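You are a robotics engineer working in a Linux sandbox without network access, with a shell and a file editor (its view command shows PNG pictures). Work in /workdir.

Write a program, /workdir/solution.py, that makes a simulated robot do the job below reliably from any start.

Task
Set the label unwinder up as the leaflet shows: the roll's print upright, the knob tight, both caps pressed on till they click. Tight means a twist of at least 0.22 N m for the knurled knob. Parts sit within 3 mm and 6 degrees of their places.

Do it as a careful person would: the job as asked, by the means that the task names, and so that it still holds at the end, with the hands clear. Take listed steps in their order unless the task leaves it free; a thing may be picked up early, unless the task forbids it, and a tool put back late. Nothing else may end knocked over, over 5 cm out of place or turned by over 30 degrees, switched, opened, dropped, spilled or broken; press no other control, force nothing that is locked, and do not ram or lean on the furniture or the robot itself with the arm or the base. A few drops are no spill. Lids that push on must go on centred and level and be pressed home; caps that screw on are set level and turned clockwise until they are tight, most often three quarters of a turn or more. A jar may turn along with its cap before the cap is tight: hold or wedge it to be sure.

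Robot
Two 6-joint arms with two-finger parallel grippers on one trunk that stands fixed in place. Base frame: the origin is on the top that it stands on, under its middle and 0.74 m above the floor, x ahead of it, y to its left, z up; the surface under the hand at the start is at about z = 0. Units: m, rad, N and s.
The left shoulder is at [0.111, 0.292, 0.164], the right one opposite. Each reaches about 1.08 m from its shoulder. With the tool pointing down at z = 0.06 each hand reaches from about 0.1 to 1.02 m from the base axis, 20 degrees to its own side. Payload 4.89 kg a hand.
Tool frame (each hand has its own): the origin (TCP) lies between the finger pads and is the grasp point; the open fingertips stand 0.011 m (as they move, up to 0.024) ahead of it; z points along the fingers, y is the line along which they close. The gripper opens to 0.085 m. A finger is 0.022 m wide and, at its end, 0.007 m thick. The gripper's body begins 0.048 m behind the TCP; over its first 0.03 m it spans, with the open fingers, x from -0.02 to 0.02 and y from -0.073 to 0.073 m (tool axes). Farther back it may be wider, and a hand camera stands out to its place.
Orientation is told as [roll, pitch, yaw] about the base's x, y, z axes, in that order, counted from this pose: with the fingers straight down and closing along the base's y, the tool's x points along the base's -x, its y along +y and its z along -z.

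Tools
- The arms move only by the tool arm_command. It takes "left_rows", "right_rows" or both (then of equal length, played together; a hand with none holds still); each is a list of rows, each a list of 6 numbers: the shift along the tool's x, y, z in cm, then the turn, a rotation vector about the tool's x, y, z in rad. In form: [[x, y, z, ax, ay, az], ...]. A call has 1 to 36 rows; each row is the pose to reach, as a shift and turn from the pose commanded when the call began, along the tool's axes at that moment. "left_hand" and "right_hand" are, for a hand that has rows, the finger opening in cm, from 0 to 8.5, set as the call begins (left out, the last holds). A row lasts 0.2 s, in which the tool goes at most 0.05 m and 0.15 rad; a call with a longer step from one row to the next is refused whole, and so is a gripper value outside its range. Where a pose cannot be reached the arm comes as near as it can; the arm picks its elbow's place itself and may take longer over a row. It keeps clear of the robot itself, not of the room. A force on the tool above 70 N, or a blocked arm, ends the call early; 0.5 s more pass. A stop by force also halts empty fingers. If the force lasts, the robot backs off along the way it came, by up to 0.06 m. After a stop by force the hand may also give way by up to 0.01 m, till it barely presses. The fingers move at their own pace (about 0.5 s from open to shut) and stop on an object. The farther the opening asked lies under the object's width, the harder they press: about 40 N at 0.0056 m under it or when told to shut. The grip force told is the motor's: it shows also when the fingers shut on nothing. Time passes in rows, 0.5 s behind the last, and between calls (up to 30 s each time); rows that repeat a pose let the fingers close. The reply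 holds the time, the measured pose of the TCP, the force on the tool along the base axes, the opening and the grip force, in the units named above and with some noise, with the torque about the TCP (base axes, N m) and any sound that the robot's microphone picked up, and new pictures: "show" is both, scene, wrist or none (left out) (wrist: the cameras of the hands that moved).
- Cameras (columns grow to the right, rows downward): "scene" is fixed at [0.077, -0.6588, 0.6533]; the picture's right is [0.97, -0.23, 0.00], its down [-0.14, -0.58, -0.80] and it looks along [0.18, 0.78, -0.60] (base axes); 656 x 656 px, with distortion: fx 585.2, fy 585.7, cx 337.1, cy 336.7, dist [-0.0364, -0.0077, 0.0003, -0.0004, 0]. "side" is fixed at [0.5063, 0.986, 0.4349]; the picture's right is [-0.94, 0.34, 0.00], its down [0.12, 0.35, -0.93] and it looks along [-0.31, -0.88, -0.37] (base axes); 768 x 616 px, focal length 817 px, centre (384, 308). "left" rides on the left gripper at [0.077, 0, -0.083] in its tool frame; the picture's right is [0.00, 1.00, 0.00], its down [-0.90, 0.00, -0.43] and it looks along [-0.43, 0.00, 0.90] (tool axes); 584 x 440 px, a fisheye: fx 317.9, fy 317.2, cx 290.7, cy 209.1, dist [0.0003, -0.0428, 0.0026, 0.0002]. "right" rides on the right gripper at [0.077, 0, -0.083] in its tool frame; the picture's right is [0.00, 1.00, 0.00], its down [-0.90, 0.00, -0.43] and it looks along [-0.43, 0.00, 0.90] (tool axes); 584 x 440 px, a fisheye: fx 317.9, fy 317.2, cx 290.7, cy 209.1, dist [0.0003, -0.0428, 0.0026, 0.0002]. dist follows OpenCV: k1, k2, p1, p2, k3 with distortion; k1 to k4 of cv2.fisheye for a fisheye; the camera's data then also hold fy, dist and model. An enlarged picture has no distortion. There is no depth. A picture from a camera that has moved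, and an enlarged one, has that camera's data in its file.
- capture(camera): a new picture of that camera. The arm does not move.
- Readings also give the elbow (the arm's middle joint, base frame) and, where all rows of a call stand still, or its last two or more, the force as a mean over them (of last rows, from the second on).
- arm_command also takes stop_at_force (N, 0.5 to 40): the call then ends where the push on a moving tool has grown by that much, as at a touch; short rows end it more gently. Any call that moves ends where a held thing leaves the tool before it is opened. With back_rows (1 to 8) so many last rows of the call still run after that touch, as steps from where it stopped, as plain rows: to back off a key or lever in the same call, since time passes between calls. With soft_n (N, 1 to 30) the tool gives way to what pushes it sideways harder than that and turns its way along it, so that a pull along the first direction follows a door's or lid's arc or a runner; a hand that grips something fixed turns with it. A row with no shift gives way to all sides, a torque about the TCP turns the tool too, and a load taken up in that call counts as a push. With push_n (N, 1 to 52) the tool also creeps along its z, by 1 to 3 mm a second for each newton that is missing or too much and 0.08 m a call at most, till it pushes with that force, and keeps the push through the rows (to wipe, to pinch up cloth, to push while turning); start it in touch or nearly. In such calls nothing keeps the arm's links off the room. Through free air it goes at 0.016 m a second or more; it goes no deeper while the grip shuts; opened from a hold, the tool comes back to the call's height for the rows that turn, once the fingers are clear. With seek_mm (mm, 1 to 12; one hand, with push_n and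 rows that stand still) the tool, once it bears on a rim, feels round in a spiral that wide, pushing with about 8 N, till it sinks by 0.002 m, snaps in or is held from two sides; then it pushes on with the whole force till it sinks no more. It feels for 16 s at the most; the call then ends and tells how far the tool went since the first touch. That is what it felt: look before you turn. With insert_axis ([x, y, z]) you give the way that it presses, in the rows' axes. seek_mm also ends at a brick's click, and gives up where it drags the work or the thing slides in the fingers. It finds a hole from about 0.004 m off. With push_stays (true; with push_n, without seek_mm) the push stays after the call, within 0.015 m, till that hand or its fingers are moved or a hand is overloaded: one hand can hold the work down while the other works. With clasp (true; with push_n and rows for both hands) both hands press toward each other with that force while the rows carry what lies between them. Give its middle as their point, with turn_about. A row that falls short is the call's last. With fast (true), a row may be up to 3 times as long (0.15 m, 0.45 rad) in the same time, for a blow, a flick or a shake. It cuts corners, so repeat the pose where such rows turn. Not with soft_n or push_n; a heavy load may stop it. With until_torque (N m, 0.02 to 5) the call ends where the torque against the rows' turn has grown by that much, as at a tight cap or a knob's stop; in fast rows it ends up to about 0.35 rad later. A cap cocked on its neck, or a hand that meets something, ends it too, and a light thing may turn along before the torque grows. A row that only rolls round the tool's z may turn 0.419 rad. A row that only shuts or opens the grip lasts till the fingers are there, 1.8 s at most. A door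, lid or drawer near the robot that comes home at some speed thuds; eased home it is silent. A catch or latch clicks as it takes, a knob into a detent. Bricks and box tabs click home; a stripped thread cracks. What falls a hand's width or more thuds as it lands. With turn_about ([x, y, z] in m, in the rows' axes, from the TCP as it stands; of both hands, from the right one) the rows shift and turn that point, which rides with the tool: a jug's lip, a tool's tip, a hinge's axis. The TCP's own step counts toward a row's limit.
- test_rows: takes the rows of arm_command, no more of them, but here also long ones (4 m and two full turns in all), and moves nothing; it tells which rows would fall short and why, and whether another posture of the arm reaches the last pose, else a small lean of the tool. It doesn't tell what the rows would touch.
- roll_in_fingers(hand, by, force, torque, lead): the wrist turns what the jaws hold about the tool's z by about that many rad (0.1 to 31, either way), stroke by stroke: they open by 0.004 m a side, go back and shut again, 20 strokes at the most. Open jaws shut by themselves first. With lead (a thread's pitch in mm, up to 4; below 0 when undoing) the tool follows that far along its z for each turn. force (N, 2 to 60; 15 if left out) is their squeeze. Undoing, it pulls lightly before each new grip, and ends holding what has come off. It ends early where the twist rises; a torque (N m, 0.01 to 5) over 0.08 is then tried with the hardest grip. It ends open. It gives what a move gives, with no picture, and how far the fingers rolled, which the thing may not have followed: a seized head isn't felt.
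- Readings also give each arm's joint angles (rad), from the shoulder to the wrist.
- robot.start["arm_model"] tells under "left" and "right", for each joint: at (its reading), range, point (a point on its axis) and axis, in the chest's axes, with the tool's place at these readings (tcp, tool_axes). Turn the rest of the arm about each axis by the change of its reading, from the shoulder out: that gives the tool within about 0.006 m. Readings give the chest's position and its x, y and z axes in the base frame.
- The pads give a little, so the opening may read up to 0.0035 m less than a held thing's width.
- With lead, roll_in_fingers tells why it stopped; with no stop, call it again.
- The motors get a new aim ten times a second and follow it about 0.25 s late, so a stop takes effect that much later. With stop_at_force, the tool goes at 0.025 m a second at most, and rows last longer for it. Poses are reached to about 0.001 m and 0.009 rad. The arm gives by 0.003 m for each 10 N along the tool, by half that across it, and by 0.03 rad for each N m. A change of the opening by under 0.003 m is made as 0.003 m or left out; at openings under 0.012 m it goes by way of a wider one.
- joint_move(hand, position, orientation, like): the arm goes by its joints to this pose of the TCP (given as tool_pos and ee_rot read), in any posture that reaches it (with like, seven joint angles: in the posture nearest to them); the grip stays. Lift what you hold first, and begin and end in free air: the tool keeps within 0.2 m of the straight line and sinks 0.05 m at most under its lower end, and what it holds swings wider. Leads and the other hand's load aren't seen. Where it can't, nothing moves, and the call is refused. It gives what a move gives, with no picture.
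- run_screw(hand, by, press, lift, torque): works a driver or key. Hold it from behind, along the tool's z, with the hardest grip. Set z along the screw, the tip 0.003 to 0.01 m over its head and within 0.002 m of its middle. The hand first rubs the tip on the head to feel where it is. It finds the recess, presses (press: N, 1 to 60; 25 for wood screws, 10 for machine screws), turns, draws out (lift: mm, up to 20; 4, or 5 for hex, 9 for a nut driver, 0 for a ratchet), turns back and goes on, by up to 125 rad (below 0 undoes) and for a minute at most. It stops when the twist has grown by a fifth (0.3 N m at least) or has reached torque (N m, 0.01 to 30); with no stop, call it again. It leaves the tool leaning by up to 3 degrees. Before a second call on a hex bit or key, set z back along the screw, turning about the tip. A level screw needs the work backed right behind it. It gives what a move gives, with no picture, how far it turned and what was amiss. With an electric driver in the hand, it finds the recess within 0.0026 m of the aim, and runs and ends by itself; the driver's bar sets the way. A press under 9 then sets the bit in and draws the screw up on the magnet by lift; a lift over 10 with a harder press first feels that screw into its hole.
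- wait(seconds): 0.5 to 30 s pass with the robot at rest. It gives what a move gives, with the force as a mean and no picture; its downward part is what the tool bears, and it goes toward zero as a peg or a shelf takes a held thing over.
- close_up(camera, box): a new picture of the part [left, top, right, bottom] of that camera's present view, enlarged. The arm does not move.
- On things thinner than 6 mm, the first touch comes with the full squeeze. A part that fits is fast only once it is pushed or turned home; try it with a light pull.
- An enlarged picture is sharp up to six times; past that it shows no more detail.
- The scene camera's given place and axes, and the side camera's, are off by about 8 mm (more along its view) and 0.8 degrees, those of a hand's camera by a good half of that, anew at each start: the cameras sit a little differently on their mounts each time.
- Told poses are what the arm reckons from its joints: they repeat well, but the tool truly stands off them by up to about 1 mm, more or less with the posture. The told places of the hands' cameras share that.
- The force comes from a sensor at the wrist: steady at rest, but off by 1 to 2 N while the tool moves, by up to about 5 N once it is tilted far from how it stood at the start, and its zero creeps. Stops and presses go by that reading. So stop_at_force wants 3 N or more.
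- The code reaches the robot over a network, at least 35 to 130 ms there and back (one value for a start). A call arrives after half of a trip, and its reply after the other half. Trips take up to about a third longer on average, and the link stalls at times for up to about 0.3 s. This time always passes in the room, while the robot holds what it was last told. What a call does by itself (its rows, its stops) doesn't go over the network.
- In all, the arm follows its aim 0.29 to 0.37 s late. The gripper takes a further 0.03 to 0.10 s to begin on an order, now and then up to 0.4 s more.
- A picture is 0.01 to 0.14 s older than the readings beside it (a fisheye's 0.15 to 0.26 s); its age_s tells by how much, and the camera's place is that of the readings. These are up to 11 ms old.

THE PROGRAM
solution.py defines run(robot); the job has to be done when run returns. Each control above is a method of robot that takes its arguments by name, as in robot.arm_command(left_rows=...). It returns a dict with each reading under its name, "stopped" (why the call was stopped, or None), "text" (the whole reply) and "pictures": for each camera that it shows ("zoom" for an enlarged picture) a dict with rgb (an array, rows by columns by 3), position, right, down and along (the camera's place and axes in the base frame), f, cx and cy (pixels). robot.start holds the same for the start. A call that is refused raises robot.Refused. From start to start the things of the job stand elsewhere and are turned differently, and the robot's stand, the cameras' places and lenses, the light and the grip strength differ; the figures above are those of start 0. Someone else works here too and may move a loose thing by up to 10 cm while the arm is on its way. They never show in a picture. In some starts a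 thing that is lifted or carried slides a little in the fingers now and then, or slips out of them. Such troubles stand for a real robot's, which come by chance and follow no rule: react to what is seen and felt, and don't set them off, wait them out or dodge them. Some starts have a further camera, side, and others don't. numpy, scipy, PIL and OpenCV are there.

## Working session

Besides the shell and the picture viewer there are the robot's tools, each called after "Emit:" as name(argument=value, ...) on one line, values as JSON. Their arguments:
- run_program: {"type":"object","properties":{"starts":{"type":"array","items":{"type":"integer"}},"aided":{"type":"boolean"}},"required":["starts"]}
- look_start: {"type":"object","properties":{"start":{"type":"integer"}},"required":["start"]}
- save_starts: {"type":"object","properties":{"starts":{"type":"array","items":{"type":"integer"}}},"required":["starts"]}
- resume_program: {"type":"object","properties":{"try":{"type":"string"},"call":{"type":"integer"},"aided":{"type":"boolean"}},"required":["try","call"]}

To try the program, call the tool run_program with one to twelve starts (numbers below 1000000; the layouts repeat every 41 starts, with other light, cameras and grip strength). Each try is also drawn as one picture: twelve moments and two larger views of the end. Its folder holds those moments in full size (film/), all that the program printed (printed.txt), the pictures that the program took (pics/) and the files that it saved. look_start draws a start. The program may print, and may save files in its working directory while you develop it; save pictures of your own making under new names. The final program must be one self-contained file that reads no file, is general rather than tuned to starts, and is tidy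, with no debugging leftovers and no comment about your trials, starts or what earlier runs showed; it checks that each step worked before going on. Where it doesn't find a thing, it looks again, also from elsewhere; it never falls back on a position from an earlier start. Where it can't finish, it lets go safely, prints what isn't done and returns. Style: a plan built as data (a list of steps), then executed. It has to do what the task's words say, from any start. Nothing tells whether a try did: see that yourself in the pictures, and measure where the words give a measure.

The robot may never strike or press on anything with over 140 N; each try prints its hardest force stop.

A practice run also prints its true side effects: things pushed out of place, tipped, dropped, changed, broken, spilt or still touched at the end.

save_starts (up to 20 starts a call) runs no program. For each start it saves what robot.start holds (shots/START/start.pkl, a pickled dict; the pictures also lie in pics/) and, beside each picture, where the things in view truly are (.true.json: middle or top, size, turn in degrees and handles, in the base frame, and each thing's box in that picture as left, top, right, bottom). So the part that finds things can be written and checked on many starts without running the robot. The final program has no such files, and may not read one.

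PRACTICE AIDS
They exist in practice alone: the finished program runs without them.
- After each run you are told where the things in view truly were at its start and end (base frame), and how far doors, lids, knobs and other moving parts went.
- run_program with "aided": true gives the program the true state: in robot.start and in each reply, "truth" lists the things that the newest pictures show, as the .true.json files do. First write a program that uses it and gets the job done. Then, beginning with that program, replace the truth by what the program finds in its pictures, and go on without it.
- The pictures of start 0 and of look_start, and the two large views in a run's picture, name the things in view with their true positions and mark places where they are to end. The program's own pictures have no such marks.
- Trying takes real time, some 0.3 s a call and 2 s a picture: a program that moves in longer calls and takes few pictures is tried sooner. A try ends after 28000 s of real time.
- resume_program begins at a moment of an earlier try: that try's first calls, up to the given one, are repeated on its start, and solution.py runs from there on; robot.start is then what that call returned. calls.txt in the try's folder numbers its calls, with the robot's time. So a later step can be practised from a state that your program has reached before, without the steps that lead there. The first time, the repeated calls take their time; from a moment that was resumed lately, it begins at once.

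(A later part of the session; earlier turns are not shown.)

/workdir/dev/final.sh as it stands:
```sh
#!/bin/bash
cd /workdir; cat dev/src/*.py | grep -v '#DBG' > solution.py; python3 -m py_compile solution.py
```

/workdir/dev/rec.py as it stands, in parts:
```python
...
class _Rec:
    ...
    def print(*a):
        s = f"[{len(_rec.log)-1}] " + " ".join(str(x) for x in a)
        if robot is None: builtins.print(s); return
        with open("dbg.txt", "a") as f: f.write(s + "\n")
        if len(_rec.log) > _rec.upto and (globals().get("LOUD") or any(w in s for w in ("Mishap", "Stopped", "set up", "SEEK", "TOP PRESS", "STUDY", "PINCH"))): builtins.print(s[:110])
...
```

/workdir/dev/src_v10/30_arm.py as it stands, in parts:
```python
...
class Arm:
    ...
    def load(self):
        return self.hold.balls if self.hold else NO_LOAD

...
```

View /workdir/runs/058_start703/film.png

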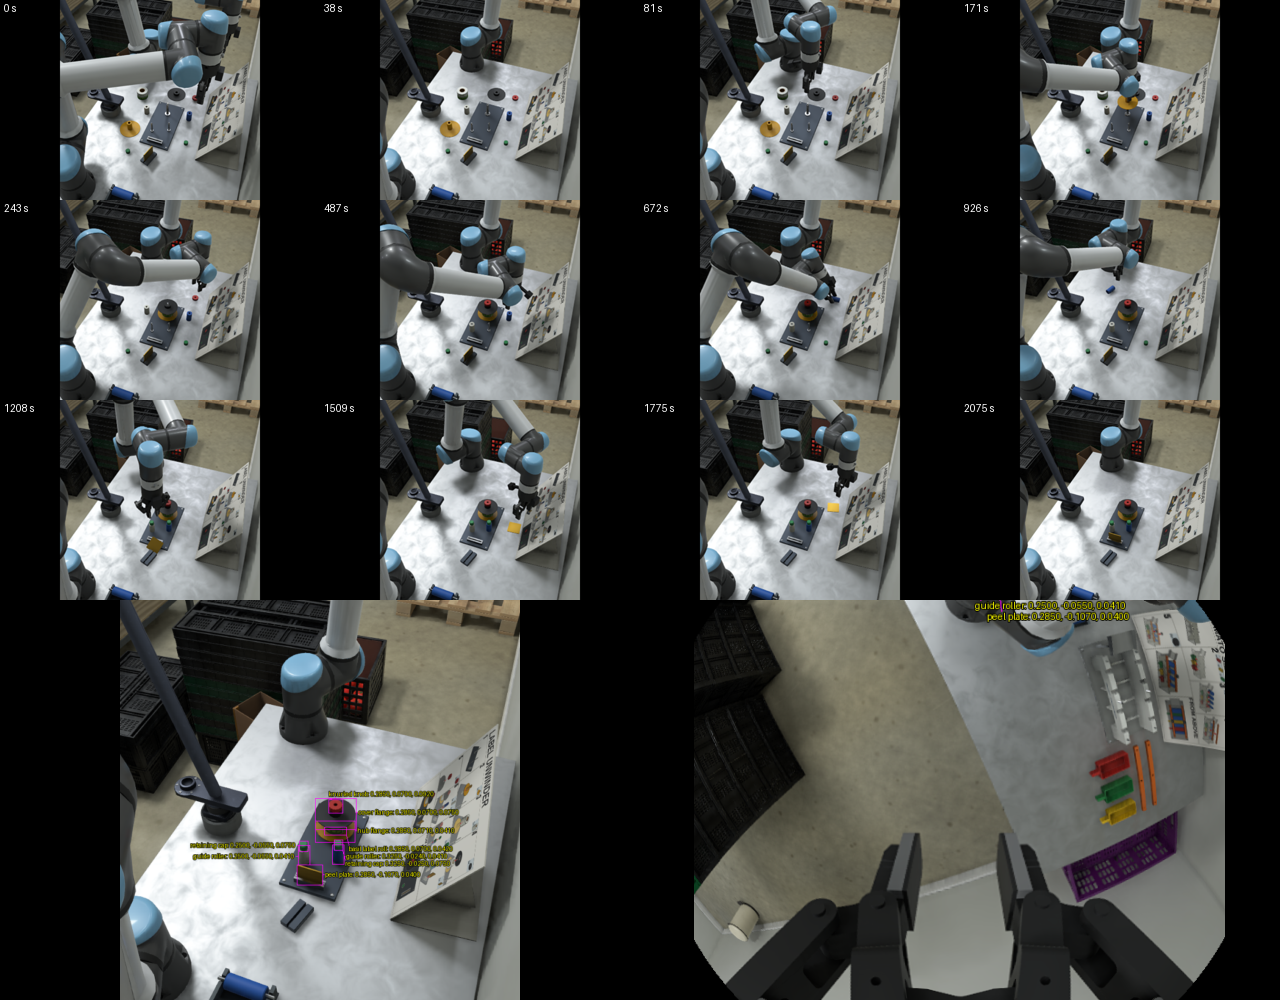

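```bash
cd /workdir; cat runs/058_start703/printed.txt; ls runs/058_start703/film; ls dev; diff <(cat dev/src/*.py | grep -v '#DBG') dev/final_v10.py
```

```text
[24]    STUDY peel plate 4 [ 0.2945 -0.0991  0.065 ] [0.0113 0.493  3.1877] 0.29
[38]    STUDY peel plate 4 [ 0.2996 -0.1192  0.0272] [ 0.5164  1.7037 -0.3135] 0.44
[83]    STUDY peel plate 4 [ 0.3937 -0.1681  0.0016] [0.0047 1.5736 4.4007] 0.75
[98] Mishap: the left arm was stopped on its way: stopped in row 14 (left hand): the held thing left the tool;
[129]    STUDY peel plate 4 [0.4369 0.0396 0.0014] [0.0013 1.5672 0.0753] 0.97
[138] Mishap: the peel plate did not come into the fingers.
[164]    STUDY peel plate 4 [0.4371 0.0401 0.0016] [0.0007 1.567  0.0737] 0.97
[208]    STUDY peel plate 4 [0.391  0.1857 0.0015] [-0.0041  1.5711  1.8322] 0.92
[220] Mishap: the left arm was stopped on its way: stopped in row 6 (left hand): the held thing left the tool;
[246]    STUDY peel plate 4 [0.3962 0.166  0.0017] [-0.0029  1.5715  1.8238] 0.92
[255] Mishap: the peel plate did not come into the fingers.
[281]    STUDY peel plate 4 [0.3941 0.1666 0.0018] [0.0004 1.5698 0.2399] 0.93
[301]    SEEK -5.4 stopped in row 3 (left hand): it sank and bears again, or is held from two sides; the comma
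[307] Mishap: the peel plate does not show at its seat.
[336]    STUDY peel plate 4 [ 0.2833 -0.1022  0.0275] [-0.0011  1.5727  1.5701] 0.9
[357] set up
00_0s.png
01_38s.png
02_81s.png
03_171s.png
04_243s.png
05_487s.png
06_672s.png
07_926s.png
08_1208s.png
09_1509s.png
10_1775s.png
11_2075s.png
H.py
L.py
R.py
S.py
base0.py
bres.sh
build.sh
c1.py
cam.py
col.py
col2.py
drop_tail.py
e1.py
e10.py
e11.py
e12.py
e13.py
e2.py
e3.py
e4.py
e5.py
e6.py
e7.py
e8.py
e9.py
ed.py
ev.py
exp_drop.py
exp_fault.py
exp_grip.py
exp_jump.py
exp_near.py
exp_peel.py
exp_pins.py
exp_res.py
exp_seat.py
exp_way.py
fault_tail.py
fault_tail2.py
final.sh
final_v10.py
final_v9.py
fs.py
h1.py
holds.py
holds1.pkl
holds1.py
holds2.py
holds3.pkl
hub.png
jump_tail.py
k1.py
k10.py
k2.py
k3.py
k4.py
k5.py
k6.py
k7.py
k8.py
k8_0.txt
k8_1.txt
k9.py
lean1.py
lint.py
m1.py
mc.pkl
mc.py
mc2.py
near_tail.py
o.png
o1.py
p1.py
p703.pkl
peel.png
peel.py
peel2.py
peel3.py
peel4.py
peel_tail.py
pins_tail.py
probe_tail.py
rec.py
res_tail.py
scenes.pkl
scenes.py
seat_tail.py
seats.py
sheet.png
sheet.py
sheet2.png
show.py
slides.py
slips.py
slot1.py
src
src_v10
src_v17
src_v4
src_v5
src_v6
src_v7
src_v8
src_v9
studies.pkl
sub.py
sv.pkl
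sv.py
sv2.py
t.py
t1.py
t10.py
t11.py
t12.py
t13.py
t14.py
t15.py
t2.py
t3.py
t4.py
t5.py
t6.py
t7.py
t703_tail.py
t8.py
t9.py
way_tail.py
x1.py
x2.py
x3.py
x4.py
x5.py
x6.py
x7.py
1420,1425c1420,1425
<     if kind is not FLAT_PEEL_PLATE:
<         return not arm.probe(pose, 5) and norm(arm.pose[:3] - pose[:3]) < 0.003
<     arm.probe(backed_off(pose, -0.006), 4)
<     felt = arm.pose
<     arm.move(backed_off(felt, fingertip(kind.width) - fingertip(arm.opening) + 0.001))
<     return norm(felt[:3] - pose[:3]) < kind.leeway + 0.004
---
>     if kind is FLAT_PEEL_PLATE:
>         arm.probe(backed_off(pose, -0.006), 4)
>         arm.move(backed_off(arm.pose, fingertip(kind.width) - fingertip(arm.opening) + 0.001))
>     elif arm.probe(pose, 5):
>         return False
>     return norm(arm.pose[:3] - pose[:3]) < kind.leeway + 0.003
```

```bash
cd /workdir; python3 - <<'E'
import json,glob
f=sorted(glob.glob('shots/0/**/*scene*.true.json',recursive=True))
print(f)
for t in json.load(open(f[0])) if isinstance(json.load(open(f[0])),list) else json.load(open(f[0])).items():
    print(t)
E
grep -n "PEEL" dev/src/*.py | head -60; ls runs/058_start703/pics | tail -5
```

```text
['shots/0/pics/000_scene.true.json']
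('time_s', 0.0)
('things', [{'name': 'hub flange', 'centre': [0.144, 0.11, 0.025], 'size': [0.1, 0.1, 0.05], 'yaw': -95.0, 'tilt': 0, 'foot_top_z': [0.0, 0.05], 'box': [243, 352, 300, 398]}, {'name': 'basil label roll', 'centre': [0.249, 0.262, 0.023], 'size': [0.058, 0.058, 0.046], 'yaw': 13.0, 'tilt': 0, 'foot_top_z': [0.0, 0.046], 'box': [299, 294, 329, 330]}, {'name': 'cover flange', 'centre': [0.459, 0.399, 0.009], 'size': [0.1, 0.1, 0.018], 'yaw': -129.0, 'tilt': 0, 'foot_top_z': [0.0, 0.018], 'box': [374, 262, 419, 286]}, {'name': 'guide roller', 'centre': [0.314, -0.133, 0.025], 'size': [0.026, 0.026, 0.05], 'yaw': -171.0, 'tilt': 0, 'foot_top_z': [0.0, 0.05], 'box': [401, 438, 422, 476]}, {'name': 'guide roller', 'centre': [0.479, 0.079, 0.025], 'size': [0.026, 0.026, 0.05], 'yaw': 1.0, 'tilt': 0, 'foot_top_z': [0.0, 0.05], 'box': [453, 337, 471, 367]}, {'name': 'peel plate', 'centre': [0.424, -0.141, 0.036], 'size': [0.06, 0.003, 0.06], 'yaw': -77.0, 'tilt': 0, 'foot_top_z': [0.006, 0.066], 'box': [471, 415, 504, 470]}, {'name': 'knurled knob', 'centre': [0.298, 0.458, 0.009], 'size': [0.034, 0.034, 0.017], 'yaw': -140.0, 'tilt': 0, 'foot_top_z': [0.0, 0.017], 'box': [311, 260, 327, 272]}, {'name': 'retaining cap', 'centre': [0.199, -0.006, 0.008], 'size': [0.02, 0.02, 0.016], 'yaw': -132.0, 'tilt': 0, 'foot_top_z': [0.0, 0.016], 'box': [309, 409, 322, 425]}, {'name': 'retaining cap', 'centre': [0.5, -0.201, 0.008], 'size': [0.02, 0.02, 0.016], 'yaw': 179.0, 'tilt': 0, 'foot_top_z': [0.0, 0.016], 'box': [542, 470, 558, 487]}, {'name': 'leaflet', 'centre': [0.632, 0.089, 0.133], 'size': [0.42, 0.193, 0.265], 'yaw': -90.0, 'tilt': 0, 'foot_top_z': [0.0, 0.265], 'box': [446, 168, 680, 438]}, {'name': 'plate stand', 'centre': [0.424, -0.141, 0.008], 'size': [0.07,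 0.04, 0.015], 'yaw': -77.0, 'tilt': 0, 'foot_top_z': [0.0, 0.015], 'box': [458, 436, 510, 481]}])
dev/src/14_things.py:216:PEEL_CORNERS = [(-0.028, 0), (0.028, 0), (0.03, 0.002), (0.03, 0.058), (0.028, 0.06), (-0.028, 0.06),
dev/src/14_things.py:218:PEEL_FACE = Pattern(0.003, rectangle(0.06, 0.06), [("orange", rectangle(0.035, 0.035))], np.pi / 2)
dev/src/14_things.py:219:FLAT_PEEL_PLATE = Kind(Shape(sheets=[(0.0015, PEEL_CORNERS, np.pi / 2)]), (0.0015, 0.03), 0.06, 0.06, 0.03,
dev/src/14_things.py:220:                       peel_edge(np.pi / 2), [PEEL_FACE], rests=(np.pi / 2,), sight_error=0.009, slack=0.008,
dev/src/14_things.py:222:PEEL_PLATE = Kind(Shape(sheets=[(0.0015, PEEL_CORNERS, 0)]), (0.03, 0.0015), 0.06, 0.003, 0.032,
dev/src/14_things.py:223:                  peel_edge(0), [PEEL_FACE], rests=(), foot=0.006, fallen=FLAT_PEEL_PLATE, sight_error=0.009)
dev/src/50_hand.py:51:        shift, tilt = 0.001, 0.002 if kind is PEEL_PLATE else 0.01      # seen edge-on, a tilt hardly shows
dev/src/50_hand.py:128:    if kind is PEEL_PLATE:
dev/src/50_hand.py:146:    if kind is not FLAT_PEEL_PLATE:
dev/src/50_hand.py:316:        if step.part.kind is FLAT_PEEL_PLATE:
dev/src/90_run.py:13:    ("peel plate", PEEL_PLATE, SLOT, SLOT_TOP, PLATE_TOP, slide_on, 0.95),
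923_zoom.png
929_zoom.json
929_zoom.png
934_zoom.json
934_zoom.png
```

```bash
cd /workdir; dev/final.sh; python3 dev/lint.py 2>&1 | tail; awk 'length>120' solution.py | wc -l; wc -l solution.py; md5sum solution.py; cp solution.py dev/final_v11.py; cp -r dev/src dev/src_v11; sed -n 1405,1430p solution.py; python3 - <<'E'
from PIL import Image
ims=[Image.open(f'/workdir/runs/058_start703/pics/{n}_zoom.png').convert('RGB') for n in (923,929,934)]
print([i.size for i in ims])
W=sum(i.size[0] for i in ims);H=max(i.size[1] for i in ims)
s=Image.new('RGB',(W,H));x=0
for i in ims: s.paste(i,(x,0));x+=i.size[0]
s.save('/workdir/dev/o.png')
E
```

```text
0
1900 solution.py
898bd52edb447ccc0cafeaf20714839c  solution.py
    else:
        shifts = [[0, 0, 0], *reach * heading(np.arange(4) * np.pi / 2)]
    turn = 0 if kind.round and abs(np.sin(place[4])) < 0.5 else 20 * reach
    starts = [place + [*turn_z(place[5]) @ shift, 0, 0, 0] for shift in shifts]
    seen, met = best_fit(kind.shape, view, starts, [reach, reach, 0.001, 0, 0, turn], reach)
    if met < 0.3 or kind is ROLL and print_reversed([view], seen):
        return None
    return np.r_[seen[:2], place[2], seen[3:]]


def reach_round(arm, kind, pose):
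    """Brings the open fingers to their gripping pose; tells whether they got there.

    Fingertips come forward as they shut, so round a flat part they first feel for what it lies on.
    """
    if kind is not FLAT_PEEL_PLATE:
        return not arm.probe(pose, 5) and norm(arm.pose[:3] - pose[:3]) < 0.003
    arm.probe(backed_off(pose, -0.006), 4)
    felt = arm.pose
    arm.move(backed_off(felt, fingertip(kind.width) - fingertip(arm.opening) + 0.001))
    return norm(felt[:3] - pose[:3]) < kind.leeway + 0.004


def seize(arm, part, place):
    """Shuts the fingers on the part at that placing, and notes how it sits in them."""
    kind = part.kind
[(584, 584), (584, 584), (584, 584)]
```

View /workdir/dev/o.png

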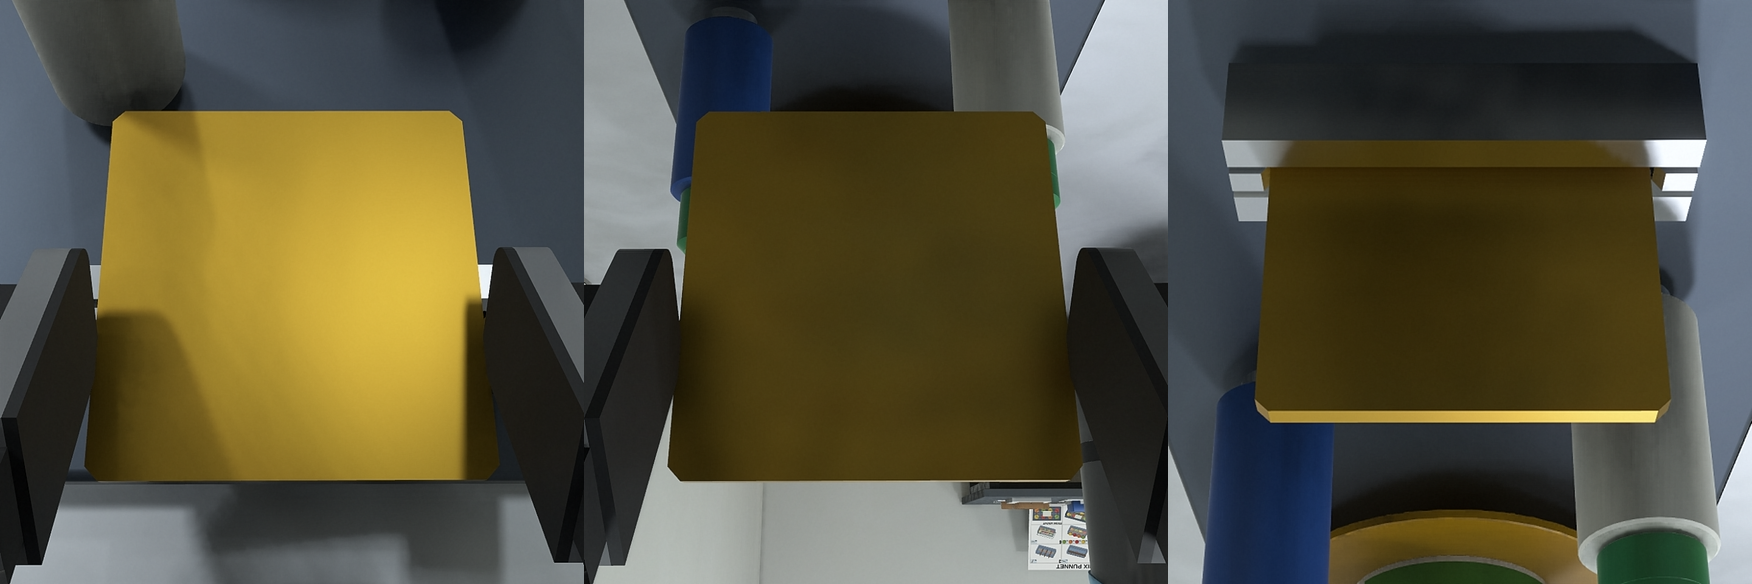

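Emit:
run_program(starts=[712,713,714,715,716,717,718,719,720,721,722,723])

```text
start 712: the program ran to its end; ended at 990 s after 439 calls; force stops 0; side effects: none; picture: runs/059_start712/film.png
truly, at the start (base frame, m): hub flange middle [0.362, 0.55, 0.025], turned 34.0 degrees; basil label roll middle [0.24, 0.597, 0.023], turned -22.0 degrees; cover flange middle [0.173, 0.73, 0.009], turned -154.0 degrees; guide roller middle [0.286, 0.024, 0.025], turned -79.0 degrees; guide roller middle [0.128, 0.231, 0.025], turned -11.0 degrees; peel plate middle [0.348, 0.102, 0.036], turned -102.0 degrees; knurled knob middle [0.278, 0.743, 0.009], turned 159.0 degrees; retaining cap middle [0.14, 0.314, 0.008], turned -2.0 degrees; retaining cap middle [0.407, 0.226, 0.008], turned -150.0 degrees; plate stand middle [0.348, 0.102, 0.008], turned -102.0 degrees; thumb nut middle [0.385, -0.165, 0.009], turned -90.0 degrees; thick roller middle [0.26, -0.092, 0.03], turned -90.0 degrees; thinnest roller middle [0.26, -0.15, 0.03], turned -90.0 degrees; thumb nut middle [0.385, -0.245, 0.009], turned -90.0 degrees; leaflet middle [0.576, 0.344, 0.133], turned -89.0 degrees; roller rack middle [0.26, -0.18, 0.017], turned -90.0 degrees
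truly, at the end (base frame, m): hub flange middle [0.285, 0.369, 0.041], turned -26.0 degrees; cover flange middle [0.285, 0.37, 0.075], turned 85.0 degrees; guide roller middle [0.325, 0.274, 0.041], turned -35.0 degrees; guide roller middle [0.249, 0.245, 0.041], turned 3.0 degrees; peel plate middle [0.286, 0.193, 0.04], turned -180.0 degrees; knurled knob middle [0.285, 0.37, 0.092], turned 26.0 degrees; retaining cap middle [0.325, 0.275, 0.075], turned -19.0 degrees; retaining cap middle [0.25, 0.245, 0.075], turned -121.0 degrees
Mishap: the left arm was stopped on its way: stopped in row 6 (left hand): the held thing left the tool; the commanded pose is now the measured one.
Mishap: the left arm was stopped on its way: stopped in row 8 (left hand): the held thing left the tool; the commanded pose is now the measured one.
Mishap: the left arm was stopped on its way: stopped in row 7 (left hand): the held thing left the tool; the commanded pose is now the measured one.
Mishap: the knob does not come tight.
The label unwinder is set up.

start 713: the program ran to its end; ended at 672 s after 306 calls; force stops 0; side effects: none; picture: runs/059_start713/film.png
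truly, at the start (base frame, m): hub flange middle [0.168, 0.034, 0.025], turned -160.0 degrees; basil label roll middle [0.127, 0.224, 0.023], turned 53.0 degrees; cover flange middle [0.315, 0.282, 0.009], turned -21.0 degrees; guide roller middle [0.216, -0.193, 0.025], turned 105.0 degrees; guide roller middle [0.461, -0.23, 0.025], turned -57.0 degrees; peel plate middle [0.456, -0.068, 0.036], turned -107.0 degrees; knurled knob middle [0.486, 0.323, 0.009], turned -121.0 degrees; retaining cap middle [0.422, 0.07, 0.008], turned -108.0 degrees; retaining cap middle [0.258, -0.241, 0.008], turned -86.0 degrees; leaflet middle [0.632, 0.159, 0.133], turned -90.0 degrees; plate stand middle [0.456, -0.068, 0.008], turned -107.0 degrees; thick roller middle [0.31, -0.342, 0.03], turned -90.0 degrees; thumb nut middle [0.435, -0.415, 0.009], turned -90.0 degrees; thinnest roller middle [0.31, -0.4, 0.03], turned -90.0 degrees; thumb nut middle [0.435, -0.495, 0.009], turned -90.0 degrees; roller rack middle [0.31, -0.43, 0.017], turned -90.0 degrees
truly, at the end (base frame, m): hub flange middle [0.335, 0.121, 0.041], turned 150.0 degrees; basil label roll middle [0.335, 0.122, 0.042], turned 38.0 degrees; cover flange middle [0.335, 0.121, 0.075], turned -20.0 degrees; guide roller middle [0.375, 0.024, 0.041], turned 59.0 degrees; guide roller middle [0.3, -0.005, 0.041], turned 33.0 degrees; peel plate middle [0.335, -0.058, 0.04], turned 0.0 degrees; knurled knob middle [0.335, 0.12, 0.092], turned -104.0 degrees; retaining cap middle [0.375, 0.025, 0.075], turned -137.0 degrees; retaining cap middle [0.3, -0.005, 0.075], turned -71.0 degrees
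The label unwinder is set up.

start 714: the program ran to its end; ended at 583 s after 267 calls; force stops 0; side effects: none; picture: runs/059_start714/film.png
truly, at the start (base frame, m): hub flange middle [0.16, 0.088, 0.025], turned -113.0 degrees; basil label roll middle [0.227, 0.28, 0.023], turned 126.0 degrees; cover flange middle [0.459, 0.28, 0.009], turned -92.0 degrees; guide roller middle [0.181, -0.052, 0.025], turned 105.0 degrees; guide roller middle [0.333, -0.177, 0.025], turned -57.0 degrees; peel plate middle [0.397, -0.135, 0.036], turned -79.0 degrees; knurled knob middle [0.312, 0.394, 0.009], turned -40.0 degrees; retaining cap middle [0.331, -0.126, 0.008], turned -20.0 degrees; retaining cap middle [0.245, -0.135, 0.008], turned -19.0 degrees; leaflet middle [0.575, -0.049, 0.133], turned -79.0 degrees; plate stand middle [0.397, -0.135, 0.008], turned -79.0 degrees
truly, at the end (base frame, m): hub flange middle [0.335, 0.12, 0.041], turned -128.0 degrees; basil label roll middle [0.335, 0.12, 0.042], turned 111.0 degrees; cover flange middle [0.335, 0.121, 0.075], turned -92.0 degrees; guide roller middle [0.375, 0.026, 0.041], turned 15.0 degrees; guide roller middle [0.3, -0.005, 0.041], turned -26.0 degrees; peel plate middle [0.335, -0.057, 0.04], turned 180.0 degrees; knurled knob middle [0.335, 0.12, 0.092], turned -89.0 degrees; retaining cap middle [0.3, -0.005, 0.075], turned -21.0 degrees; retaining cap middle [0.375, 0.025, 0.075], turned 27.0 degrees
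The label unwinder is set up.

start 715: the program ran to its end; ended at 594 s after 266 calls; force stops 0; side effects: none; picture: runs/059_start715/film.png
truly, at the start (base frame, m): hub flange middle [0.14, 0.09, 0.025], turned -120.0 degrees; basil label roll middle [0.313, 0.432, 0.023], turned -165.0 degrees; cover flange middle [0.398, 0.267, 0.009], turned -103.0 degrees; guide roller middle [0.296, -0.141, 0.025], turned -87.0 degrees; guide roller middle [0.385, -0.005, 0.025], turned -137.0 degrees; peel plate middle [0.309, -0.233, 0.036], turned -106.0 degrees; knurled knob middle [0.12, 0.285, 0.009], turned 111.0 degrees; retaining cap middle [0.405, 0.151, 0.008], turned -156.0 degrees; retaining cap middle [0.397, -0.113, 0.008], turned -57.0 degrees; leaflet middle [0.576, 0.073, 0.133], turned -91.0 degrees
truly, at the end (base frame, m): hub flange middle [0.285, 0.119, 0.041], turned -150.0 degrees; basil label roll middle [0.285, 0.12, 0.042], turned 180.0 degrees; cover flange middle [0.285, 0.12, 0.075], turned -103.0 degrees; guide roller middle [0.325, 0.024, 0.041], turned -88.0 degrees; guide roller middle [0.25, -0.005, 0.041], turned -45.0 degrees; peel plate middle [0.285, -0.057, 0.04], turned 180.0 degrees; knurled knob middle [0.285, 0.12, 0.092], turned -52.0 degrees; retaining cap middle [0.25, -0.005, 0.075], turned -94.0 degrees; retaining cap middle [0.325, 0.025, 0.075], turned 12.0 degrees
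The label unwinder is set up.

start 716: the program ran to its end; ended at 573 s after 264 calls; force stops 0; side effects: none; picture: runs/059_start716/film.png
truly, at the start (base frame, m): hub flange middle [0.197, 0.238, 0.025], turned 104.0 degrees; basil label roll middle [0.281, 0.407, 0.023], turned -80.0 degrees; cover flange middle [0.372, 0.267, 0.009], turned -170.0 degrees; guide roller middle [0.095, -0.109, 0.025], turned -149.0 degrees; guide roller middle [0.255, -0.18, 0.025], turned -171.0 degrees; peel plate middle [0.41, -0.22, 0.036], turned -90.0 degrees; knurled knob middle [0.05, 0.204, 0.009], turned -105.0 degrees; retaining cap middle [0.137, -0.026, 0.008], turned -116.0 degrees; retaining cap middle [0.407, -0.025, 0.008], turned 62.0 degrees; leaflet middle [0.55, 0.1, 0.133], turned -89.0 degrees; plate stand middle [0.41, -0.22, 0.008], turned -90.0 degrees
truly, at the end (base frame, m): hub flange middle [0.285, 0.07, 0.041], turned 89.0 degrees; basil label roll middle [0.284, 0.07, 0.042], turned -94.0 degrees; cover flange middle [0.285, 0.07, 0.075], turned -171.0 degrees; guide roller middle [0.325, -0.024, 0.041], turned 107.0 degrees; guide roller middle [0.25, -0.055, 0.041], turned -140.0 degrees; peel plate middle [0.285, -0.107, 0.04], turned 180.0 degrees; knurled knob middle [0.285, 0.07, 0.092], turned -151.0 degrees; retaining cap middle [0.325, -0.025, 0.075], turned -70.0 degrees; retaining cap middle [0.25, -0.055, 0.075], turned 92.0 degrees
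The label unwinder is set up.

start 717: the program ran to its end; ended at 659 s after 300 calls; force stops 0; side effects: none; picture: runs/059_start717/film.png
truly, at the start (base frame, m): hub flange middle [0.149, 0.16, 0.025], turned -156.0 degrees; basil label roll middle [0.187, -0.022, 0.023], turned -33.0 degrees; cover flange middle [0.385, 0.299, 0.009], turned 178.0 degrees; guide roller middle [0.464, -0.055, 0.025], turned 79.0 degrees; guide roller middle [0.179, -0.239, 0.025], turned 153.0 degrees; peel plate middle [0.36, -0.219, 0.036], turned -126.0 degrees; knurled knob middle [0.335, 0.482, 0.009], turned -83.0 degrees; retaining cap middle [0.445, -0.253, 0.008], turned 161.0 degrees; retaining cap middle [0.267, -0.122, 0.008], turned 142.0 degrees; leaflet middle [0.627, 0.063, 0.133], turned -91.0 degrees; plate stand middle [0.36, -0.219, 0.008], turned -126.0 degrees
truly, at the end (base frame, m): hub flange middle [0.335, 0.12, 0.041], turned -162.0 degrees; basil label roll middle [0.335, 0.12, 0.042], turned -33.0 degrees; cover flange middle [0.335, 0.12, 0.075], turned 179.0 degrees; guide roller middle [0.375, 0.025, 0.041], turned 63.0 degrees; guide roller middle [0.3, -0.006, 0.041], turned 109.0 degrees; peel plate middle [0.335, -0.057, 0.04], turned 0.0 degrees; knurled knob middle [0.335, 0.12, 0.092], turned -167.0 degrees; retaining cap middle [0.375, 0.025, 0.075], turned 175.0 degrees; retaining cap middle [0.3, -0.005, 0.075], turned -173.0 degrees
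The label unwinder is set up.

start 718: the program ran to its end; ended at 675 s after 301 calls; force stops 0; side effects: none; picture: runs/059_start718/film.png
truly, at the start (base frame, m): hub flange middle [0.269, 0.227, 0.025], turned -81.0 degrees; basil label roll middle [0.373, 0.342, 0.023], turned 15.0 degrees; cover flange middle [0.42, 0.216, 0.009], turned -156.0 degrees; guide roller middle [0.222, -0.259, 0.025], turned -117.0 degrees; guide roller middle [0.31, -0.202, 0.025], turned 39.0 degrees; peel plate middle [0.358, -0.289, 0.036], turned -69.0 degrees; knurled knob middle [0.153, -0.004, 0.009], turned 5.0 degrees; retaining cap middle [0.205, -0.005, 0.008], turned 145.0 degrees; retaining cap middle [0.466, 0.084, 0.008], turned -85.0 degrees; leaflet middle [0.617, 0.017, 0.133], turned -92.0 degrees; plate stand middle [0.358, -0.289, 0.008], turned -69.0 degrees
truly, at the end (base frame, m): hub flange middle [0.334, 0.07, 0.041], turned -81.0 degrees; basil label roll middle [0.334, 0.071, 0.042], turned 15.0 degrees; cover flange middle [0.335, 0.071, 0.075], turned -159.0 degrees; guide roller middle [0.376, -0.025, 0.041], turned -103.0 degrees; guide roller middle [0.3, -0.055, 0.041], turned 144.0 degrees; peel plate middle [0.335, -0.108, 0.04], turned 0.0 degrees; knurled knob middle [0.335, 0.07, 0.092], turned -124.0 degrees; retaining cap middle [0.3, -0.055, 0.075], turned 147.0 degrees; retaining cap middle [0.375, -0.025, 0.075], turned -85.0 degrees
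The label unwinder is set up.

start 719: the program ran to its end; ended at 1825 s after 865 calls; force stops 0; side effects: none; picture: runs/059_start719/film.png
truly, at the start (base frame, m): hub flange middle [0.118, 0.176, 0.025], turned 6.0 degrees; basil label roll middle [0.216, 0.344, 0.023], turned 34.0 degrees; cover flange middle [0.345, 0.272, 0.009], turned -72.0 degrees; guide roller middle [0.095, -0.293, 0.025], turned 66.0 degrees; guide roller middle [0.394, -0.179, 0.025], turned -132.0 degrees; peel plate middle [0.268, -0.232, 0.036], turned -86.0 degrees; knurled knob middle [0.133, 0.296, 0.009], turned -51.0 degrees; retaining cap middle [0.098, -0.021, 0.008], turned 148.0 degrees; retaining cap middle [0.464, -0.234, 0.008], turned 63.0 degrees; leaflet middle [0.568, 0.086, 0.133], turned -93.0 degrees; plate stand middle [0.268, -0.232, 0.008], turned -86.0 degrees
truly, at the end (base frame, m): hub flange middle [0.285, 0.07, 0.041], turned -9.0 degrees; basil label roll middle [0.286, 0.07, 0.042], turned 19.0 degrees; cover flange middle [0.284, 0.07, 0.075], turned -67.0 degrees; guide roller middle [0.325, -0.025, 0.041], turned -3.0 degrees; guide roller middle [0.249, -0.055, 0.041], turned -72.0 degrees; peel plate middle [0.284, -0.107, 0.04], turned 0.0 degrees; knurled knob middle [0.285, 0.07, 0.092], turned -111.0 degrees; retaining cap middle [0.325, -0.025, 0.075], turned -70.0 degrees; retaining cap middle [0.25, -0.055, 0.075], turned 57.0 degrees
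Mishap: the right arm was stopped on its way: stopped in row 7 (right hand): the held thing left the tool; the commanded pose is now the measured one.
Mishap: the left arm was stopped on its way: stopped in row 8 (left hand): the held thing left the tool; the commanded pose is now the measured one.
Mishap: the left arm was stopped on its way: stopped in row 6 (left hand): the held thing left the tool; the commanded pose is now the measured one.
Mishap: the left arm was stopped on its way: stopped in row 11 (left hand): the held thing left the tool; the commanded pose is now the measured one.
The label unwinder is set up.

start 720: the program ran to its end; ended at 614 s after 308 calls; force stops 0; side effects: none; picture: runs/059_start720/film.png
truly, at the start (base frame, m): hub flange middle [0.101, 0.118, 0.025], turned -33.0 degrees; basil label roll middle [0.182, 0.395, 0.023], turned 98.0 degrees; cover flange middle [0.412, 0.31, 0.009], turned -165.0 degrees; guide roller middle [0.255, -0.187, 0.025], turned 141.0 degrees; guide roller middle [0.169, -0.031, 0.025], turned -121.0 degrees; peel plate middle [0.327, -0.196, 0.036], turned -91.0 degrees; knurled knob middle [0.235, 0.317, 0.009], turned 142.0 degrees; retaining cap middle [0.11, -0.048, 0.008], turned -71.0 degrees; retaining cap middle [0.091, -0.169, 0.008], turned 69.0 degrees; leaflet middle [0.57, -0.055, 0.133], turned -90.0 degrees; plate stand middle [0.327, -0.196, 0.008], turned -91.0 degrees; thumb nut middle [0.385, -0.465, 0.009], turned -90.0 degrees; thick roller middle [0.26, -0.392, 0.03], turned -90.0 degrees; thinnest roller middle [0.26, -0.45, 0.03], turned -90.0 degrees; thumb nut middle [0.385, -0.545, 0.009], turned -90.0 degrees; roller rack middle [0.26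, -0.48, 0.017], turned -90.0 degrees
truly, at the end (base frame, m): hub flange middle [0.285, 0.07, 0.041], turned -92.0 degrees; basil label roll middle [0.284, 0.07, 0.042], turned -96.0 degrees; cover flange middle [0.285, 0.07, 0.075], turned -166.0 degrees; guide roller middle [0.325, -0.025, 0.041], turned 81.0 degrees; guide roller middle [0.25, -0.056, 0.041], turned 149.0 degrees; peel plate middle [0.285, -0.107, 0.04], turned -180.0 degrees; knurled knob middle [0.285, 0.07, 0.092], turned 101.0 degrees; retaining cap middle [0.25, -0.055, 0.075], turned -130.0 degrees; retaining cap middle [0.325, -0.025, 0.075], turned 84.0 degrees
The label unwinder is set up.

start 721: the program ran to its end; ended at 626 s after 272 calls; force stops 0; side effects: none; picture: runs/059_start721/film.png
truly, at the start (base frame, m): hub flange middle [0.456, 0.371, 0.025], turned 56.0 degrees; basil label roll middle [0.254, 0.24, 0.023], turned 126.0 degrees; cover flange middle [0.395, 0.169, 0.009], turned 128.0 degrees; guide roller middle [0.109, -0.158, 0.025], turned -161.0 degrees; guide roller middle [0.119, -0.057, 0.025], turned 95.0 degrees; peel plate middle [0.392, -0.221, 0.036], turned -119.0 degrees; knurled knob middle [0.113, 0.045, 0.009], turned 137.0 degrees; retaining cap middle [0.245, -0.304, 0.008], turned -25.0 degrees; retaining cap middle [0.29, -0.237, 0.008], turned -146.0 degrees; leaflet middle [0.578, 0.042, 0.133], turned -91.0 degrees; plate stand middle [0.392, -0.221, 0.008], turned -119.0 degrees
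truly, at the end (base frame, m): hub flange middle [0.285, 0.07, 0.041], turned 56.0 degrees; basil label roll middle [0.285, 0.071, 0.042], turned 112.0 degrees; cover flange middle [0.285, 0.07, 0.075], turned 128.0 degrees; guide roller middle [0.325, -0.025, 0.041], turned -86.0 degrees; guide roller middle [0.25, -0.056, 0.041], turned -9.0 degrees; peel plate middle [0.285, -0.107, 0.04], turned 0.0 degrees; knurled knob middle [0.285, 0.07, 0.092], turned 170.0 degrees; retaining cap middle [0.325, -0.025, 0.075], turned -10.0 degrees; retaining cap middle [0.25, -0.055, 0.075], turned -116.0 degrees
The label unwinder is set up.

start 722: the program ran to its end; ended at 623 s after 284 calls; force stops 0; side effects: none; picture: runs/059_start722/film.png
truly, at the start (base frame, m): hub flange middle [0.159, 0.019, 0.025], turned 112.0 degrees; basil label roll middle [0.208, 0.371, 0.023], turned -64.0 degrees; cover flange middle [0.364, 0.222, 0.009], turned -110.0 degrees; guide roller middle [0.428, -0.007, 0.025], turned -115.0 degrees; guide roller middle [0.425, -0.161, 0.025], turned -20.0 degrees; peel plate middle [0.343, -0.184, 0.036], turned -91.0 degrees; knurled knob middle [0.445, 0.377, 0.009], turned 37.0 degrees; retaining cap middle [0.261, -0.18, 0.008], turned 135.0 degrees; retaining cap middle [0.124, -0.19, 0.008], turned 64.0 degrees; leaflet middle [0.574, 0.035, 0.133], turned -90.0 degrees; plate stand middle [0.343, -0.184, 0.008], turned -91.0 degrees
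truly, at the end (base frame, m): hub flange middle [0.286, 0.07, 0.041], turned 96.0 degrees; basil label roll middle [0.287, 0.07, 0.042], turned -83.0 degrees; cover flange middle [0.285, 0.07, 0.075], turned -112.0 degrees; guide roller middle [0.326, -0.025, 0.041], turned 170.0 degrees; guide roller middle [0.251, -0.055, 0.041], turned 40.0 degrees; peel plate middle [0.285, -0.107, 0.04], turned 0.0 degrees; knurled knob middle [0.285, 0.07, 0.092], turned 6.0 degrees; retaining cap middle [0.25, -0.055, 0.075], turned 121.0 degrees; retaining cap middle [0.325, -0.025, 0.075], turned 79.0 degrees
The label unwinder is set up.

start 723: the program ran to its end; ended at 795 s after 345 calls; force stops 0; side effects: none; picture: runs/059_start723/film.png
truly, at the start (base frame, m): hub flange middle [0.46, 0.545, 0.025], turned -128.0 degrees; basil label roll middle [0.246, 0.359, 0.023], turned -133.0 degrees; cover flange middle [0.396, 0.375, 0.009], turned -128.0 degrees; guide roller middle [0.236, 0.026, 0.025], turned -25.0 degrees; guide roller middle [0.139, 0.11, 0.025], turned -78.0 degrees; peel plate middle [0.463, -0.058, 0.036], turned -126.0 degrees; knurled knob middle [0.198, 0.249, 0.009], turned -16.0 degrees; retaining cap middle [0.135, -0.12, 0.008], turned 137.0 degrees; retaining cap middle [0.058, 0.066, 0.008], turned -30.0 degrees; plate stand middle [0.463, -0.058, 0.008], turned -126.0 degrees; leaflet middle [0.608, 0.219, 0.133], turned -84.0 degrees; thick roller middle [0.31, -0.242, 0.03], turned -90.0 degrees; thinnest roller middle [0.31, -0.3, 0.03], turned -90.0 degrees
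truly, at the end (base frame, m): hub flange middle [0.335, 0.22, 0.041], turned -177.0 degrees; basil label roll middle [0.335, 0.22, 0.042], turned -153.0 degrees; cover flange middle [0.335, 0.22, 0.075], turned -128.0 degrees; guide roller middle [0.375, 0.125, 0.041], turned 92.0 degrees; guide roller middle [0.3, 0.094, 0.041], turned -175.0 degrees; peel plate middle [0.335, 0.043, 0.04], turned 180.0 degrees; knurled knob middle [0.335, 0.22, 0.092], turned -35.0 degrees; retaining cap middle [0.3, 0.095, 0.075], turned 123.0 degrees; retaining cap middle [0.375, 0.125, 0.075], turned -180.0 degrees
Mishap: the right arm was stopped on its way: stopped in row 7 (right hand): the held thing left the tool; the commanded pose is now the measured one.
The label unwinder is set up.
```

View /workdir/runs/059_start712/film.png

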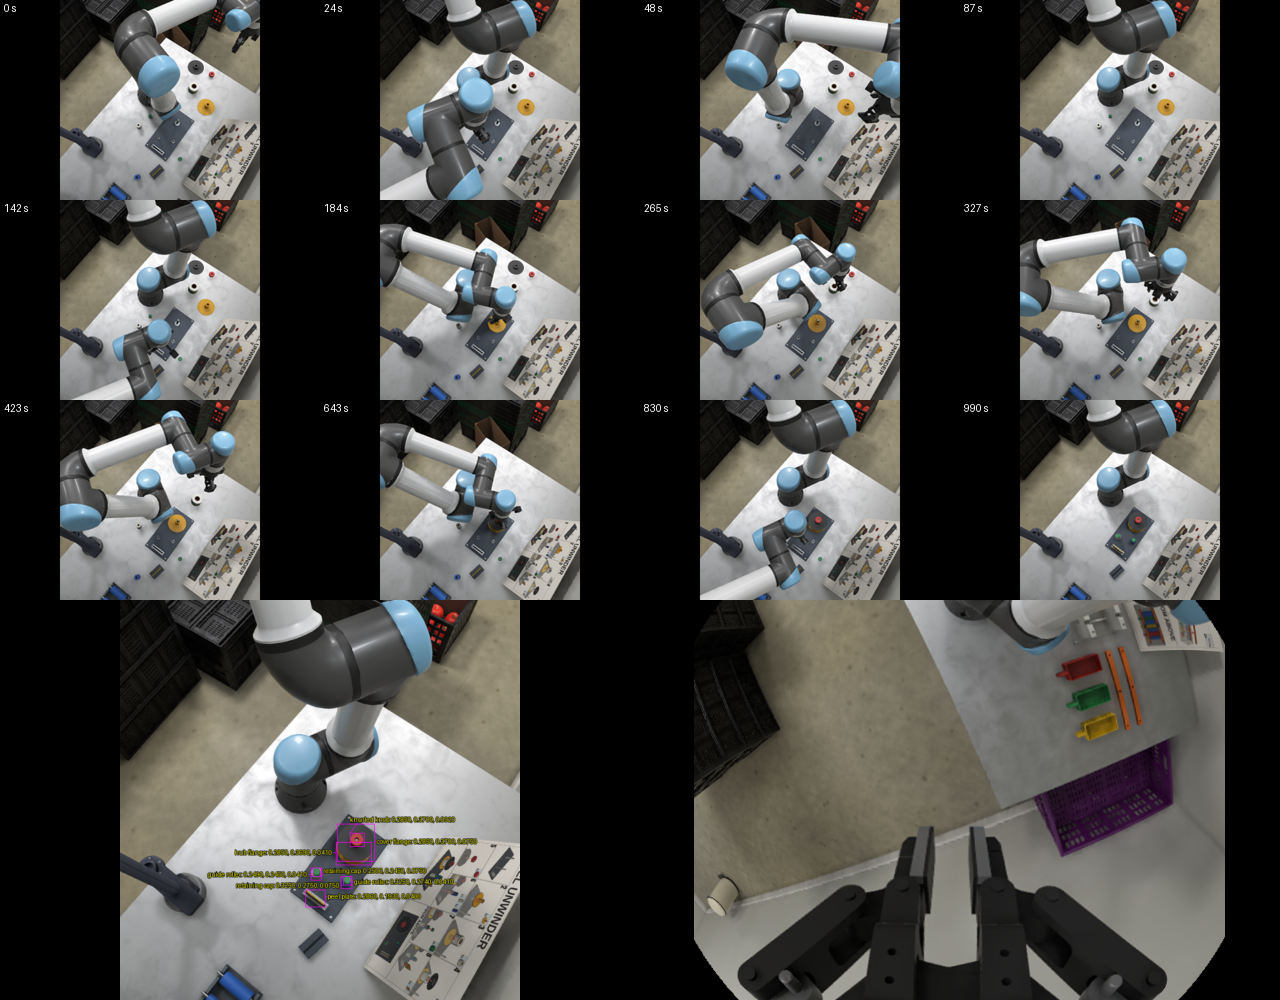

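```bash
cd /workdir; grep -n -i "roll_in\|until_torque" runs/059_start712/calls.txt | cut -c1-260; ls runs/059_start712; tail -3 runs/059_start712/calls.txt | cut -c1-200; ls runs/059_start712/pics | tail -30
```

```text
267:267 643.1 s roll_in_fingers
269:269 709.4 s roll_in_fingers
271:271 747.3 s roll_in_fingers
285:285 782.8 s roll_in_fingers
calls.txt
film
film.png
pics
printed.txt
solution.py
437 984.2 s arm_command
438 984.3 s test_rows
439 990.0 s arm_command
430_zoom.json
430_zoom.png
435_right.json
435_right.png
436_zoom.json
436_zoom.png
445_right.json
445_right.png
446_zoom.json
446_zoom.png
449_zoom.json
449_zoom.png
451_zoom.json
451_zoom.png
456_zoom.json
456_zoom.png
461_zoom.json
461_zoom.png
465_right.json
465_right.png
466_zoom.json
466_zoom.png
469_zoom.json
469_zoom.png
471_zoom.json
471_zoom.png
476_zoom.json
476_zoom.png
482_zoom.json
482_zoom.png
```

```bash
cd /workdir; sed -n 225,295p runs/059_start712/calls.txt | awk '{printf "%s %s %s | ", $1,$2,$4}'; echo; ls runs/059_start712/pics/*.png | xargs -n1 basename | tr '\n' ' '
```

```text
225 513.1 arm_command | 226 517.6 arm_command | 227 518.7 arm_command | 228 520.9 arm_command | 229 520.9 close_up | 230 522.6 arm_command | 231 522.7 test_rows | 232 527.2 arm_command | 233 527.3 capture | 234 528.4 close_up | 235 530.0 arm_command | 236 534.4 arm_command | 237 534.4 close_up | 238 536.3 arm_command | 239 536.4 close_up | 240 536.5 test_rows | 241 538.6 arm_command | 242 538.7 test_rows | 243 543.6 arm_command | 244 543.7 close_up | 245 545.2 arm_command | 246 547.7 arm_command | 247 548.9 arm_command | 248 550.8 arm_command | 249 550.8 close_up | 250 553.1 arm_command | 251 553.1 test_rows | 252 557.7 arm_command | 253 557.7 capture | 254 558.8 close_up | 255 560.4 arm_command | 256 564.9 arm_command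 | 257 565.0 close_up | 258 566.9 arm_command | 259 566.9 close_up | 260 567.0 test_rows | 261 569.2 arm_command | 262 569.3 test_rows | 263 573.8 arm_command | 264 573.9 close_up | 265 575.4 arm_command | 266 577.0 arm_command | 267 643.1 roll_in_fingers | 268 644.6 arm_command | 269 709.4 roll_in_fingers | 270 710.9 arm_command | 271 747.3 roll_in_fingers | 272 748.8 arm_command | 273 750.7 arm_command | 274 754.8 arm_command | 275 757.1 arm_command | 276 759.0 arm_command | 277 760.9 arm_command | 278 760.9 test_rows | 279 763.3 arm_command | 280 763.3 close_up | 281 763.4 close_up | 282 768.0 arm_command | 283 769.3 arm_command | 284 769.4 close_up | 285 782.8 roll_in_fingers | 286 784.4 arm_command | 287 786.6 arm_command | 288 787.9 arm_command | 289 789.5 arm_command | 290 791.4 arm_command | 291 791.4 close_up | 292 794.2 arm_command | 293 794.2 test_rows | 294 797.8 arm_command | 295 797.9 test_rows | 
000_left.png 000_right.png 000_scene.png 000_side.png 008_right.png 012_right.png 015_right.png 019_right.png 022_right.png 026_right.png 037_left.png 040_left.png 044_left.png 047_left.png 051_left.png 055_zoom.png 059_zoom.png 062_zoom.png 066_zoom.png 078_zoom.png 081_zoom.png 085_zoom.png 088_zoom.png 099_left.png 100_zoom.png 104_zoom.png 106_zoom.png 112_zoom.png 118_zoom.png 122_left.png 123_zoom.png 127_zoom.png 129_zoom.png 136_left.png 140_left.png 144_left.png 148_left.png 149_zoom.png 153_zoom.png 156_zoom.png 161_zoom.png 166_zoom.png 169_zoom.png 171_zoom.png 181_left.png 184_left.png 189_left.png 193_left.png 194_zoom.png 197_zoom.png 201_zoom.png 205_zoom.png 210_zoom.png 213_zoom.png 215_zoom.png 222_left.png 225_left.png 230_left.png 234_left.png 235_zoom.png 238_zoom.png 241_zoom.png 246_zoom.png 250_zoom.png 253_zoom.png 255_zoom.png 261_zoom.png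 266_zoom.png 270_left.png 271_zoom.png 274_zoom.png 276_zoom.png 282_zoom.png 287_zoom.png 291_left.png 292_zoom.png 295_zoom.png 297_zoom.png 303_zoom.png 322_zoom.png 323_zoom.png 326_zoom.png 334_zoom.png 344_right.png 345_zoom.png 348_zoom.png 350_zoom.png 356_zoom.png 361_zoom.png 365_right.png 366_zoom.png 369_zoom.png 371_zoom.png 376_zoom.png 381_zoom.png 385_right.png 387_zoom.png 390_zoom.png 392_zoom.png 397_zoom.png 402_zoom.png 424_right.png 425_zoom.png 428_zoom.png 430_zoom.png 435_right.png 436_zoom.png 445_right.png 446_zoom.png 449_zoom.png 451_zoom.png 456_zoom.png 461_zoom.png 465_right.png 466_zoom.png 469_zoom.png 471_zoom.png 476_zoom.png 482_zoom.png 
```

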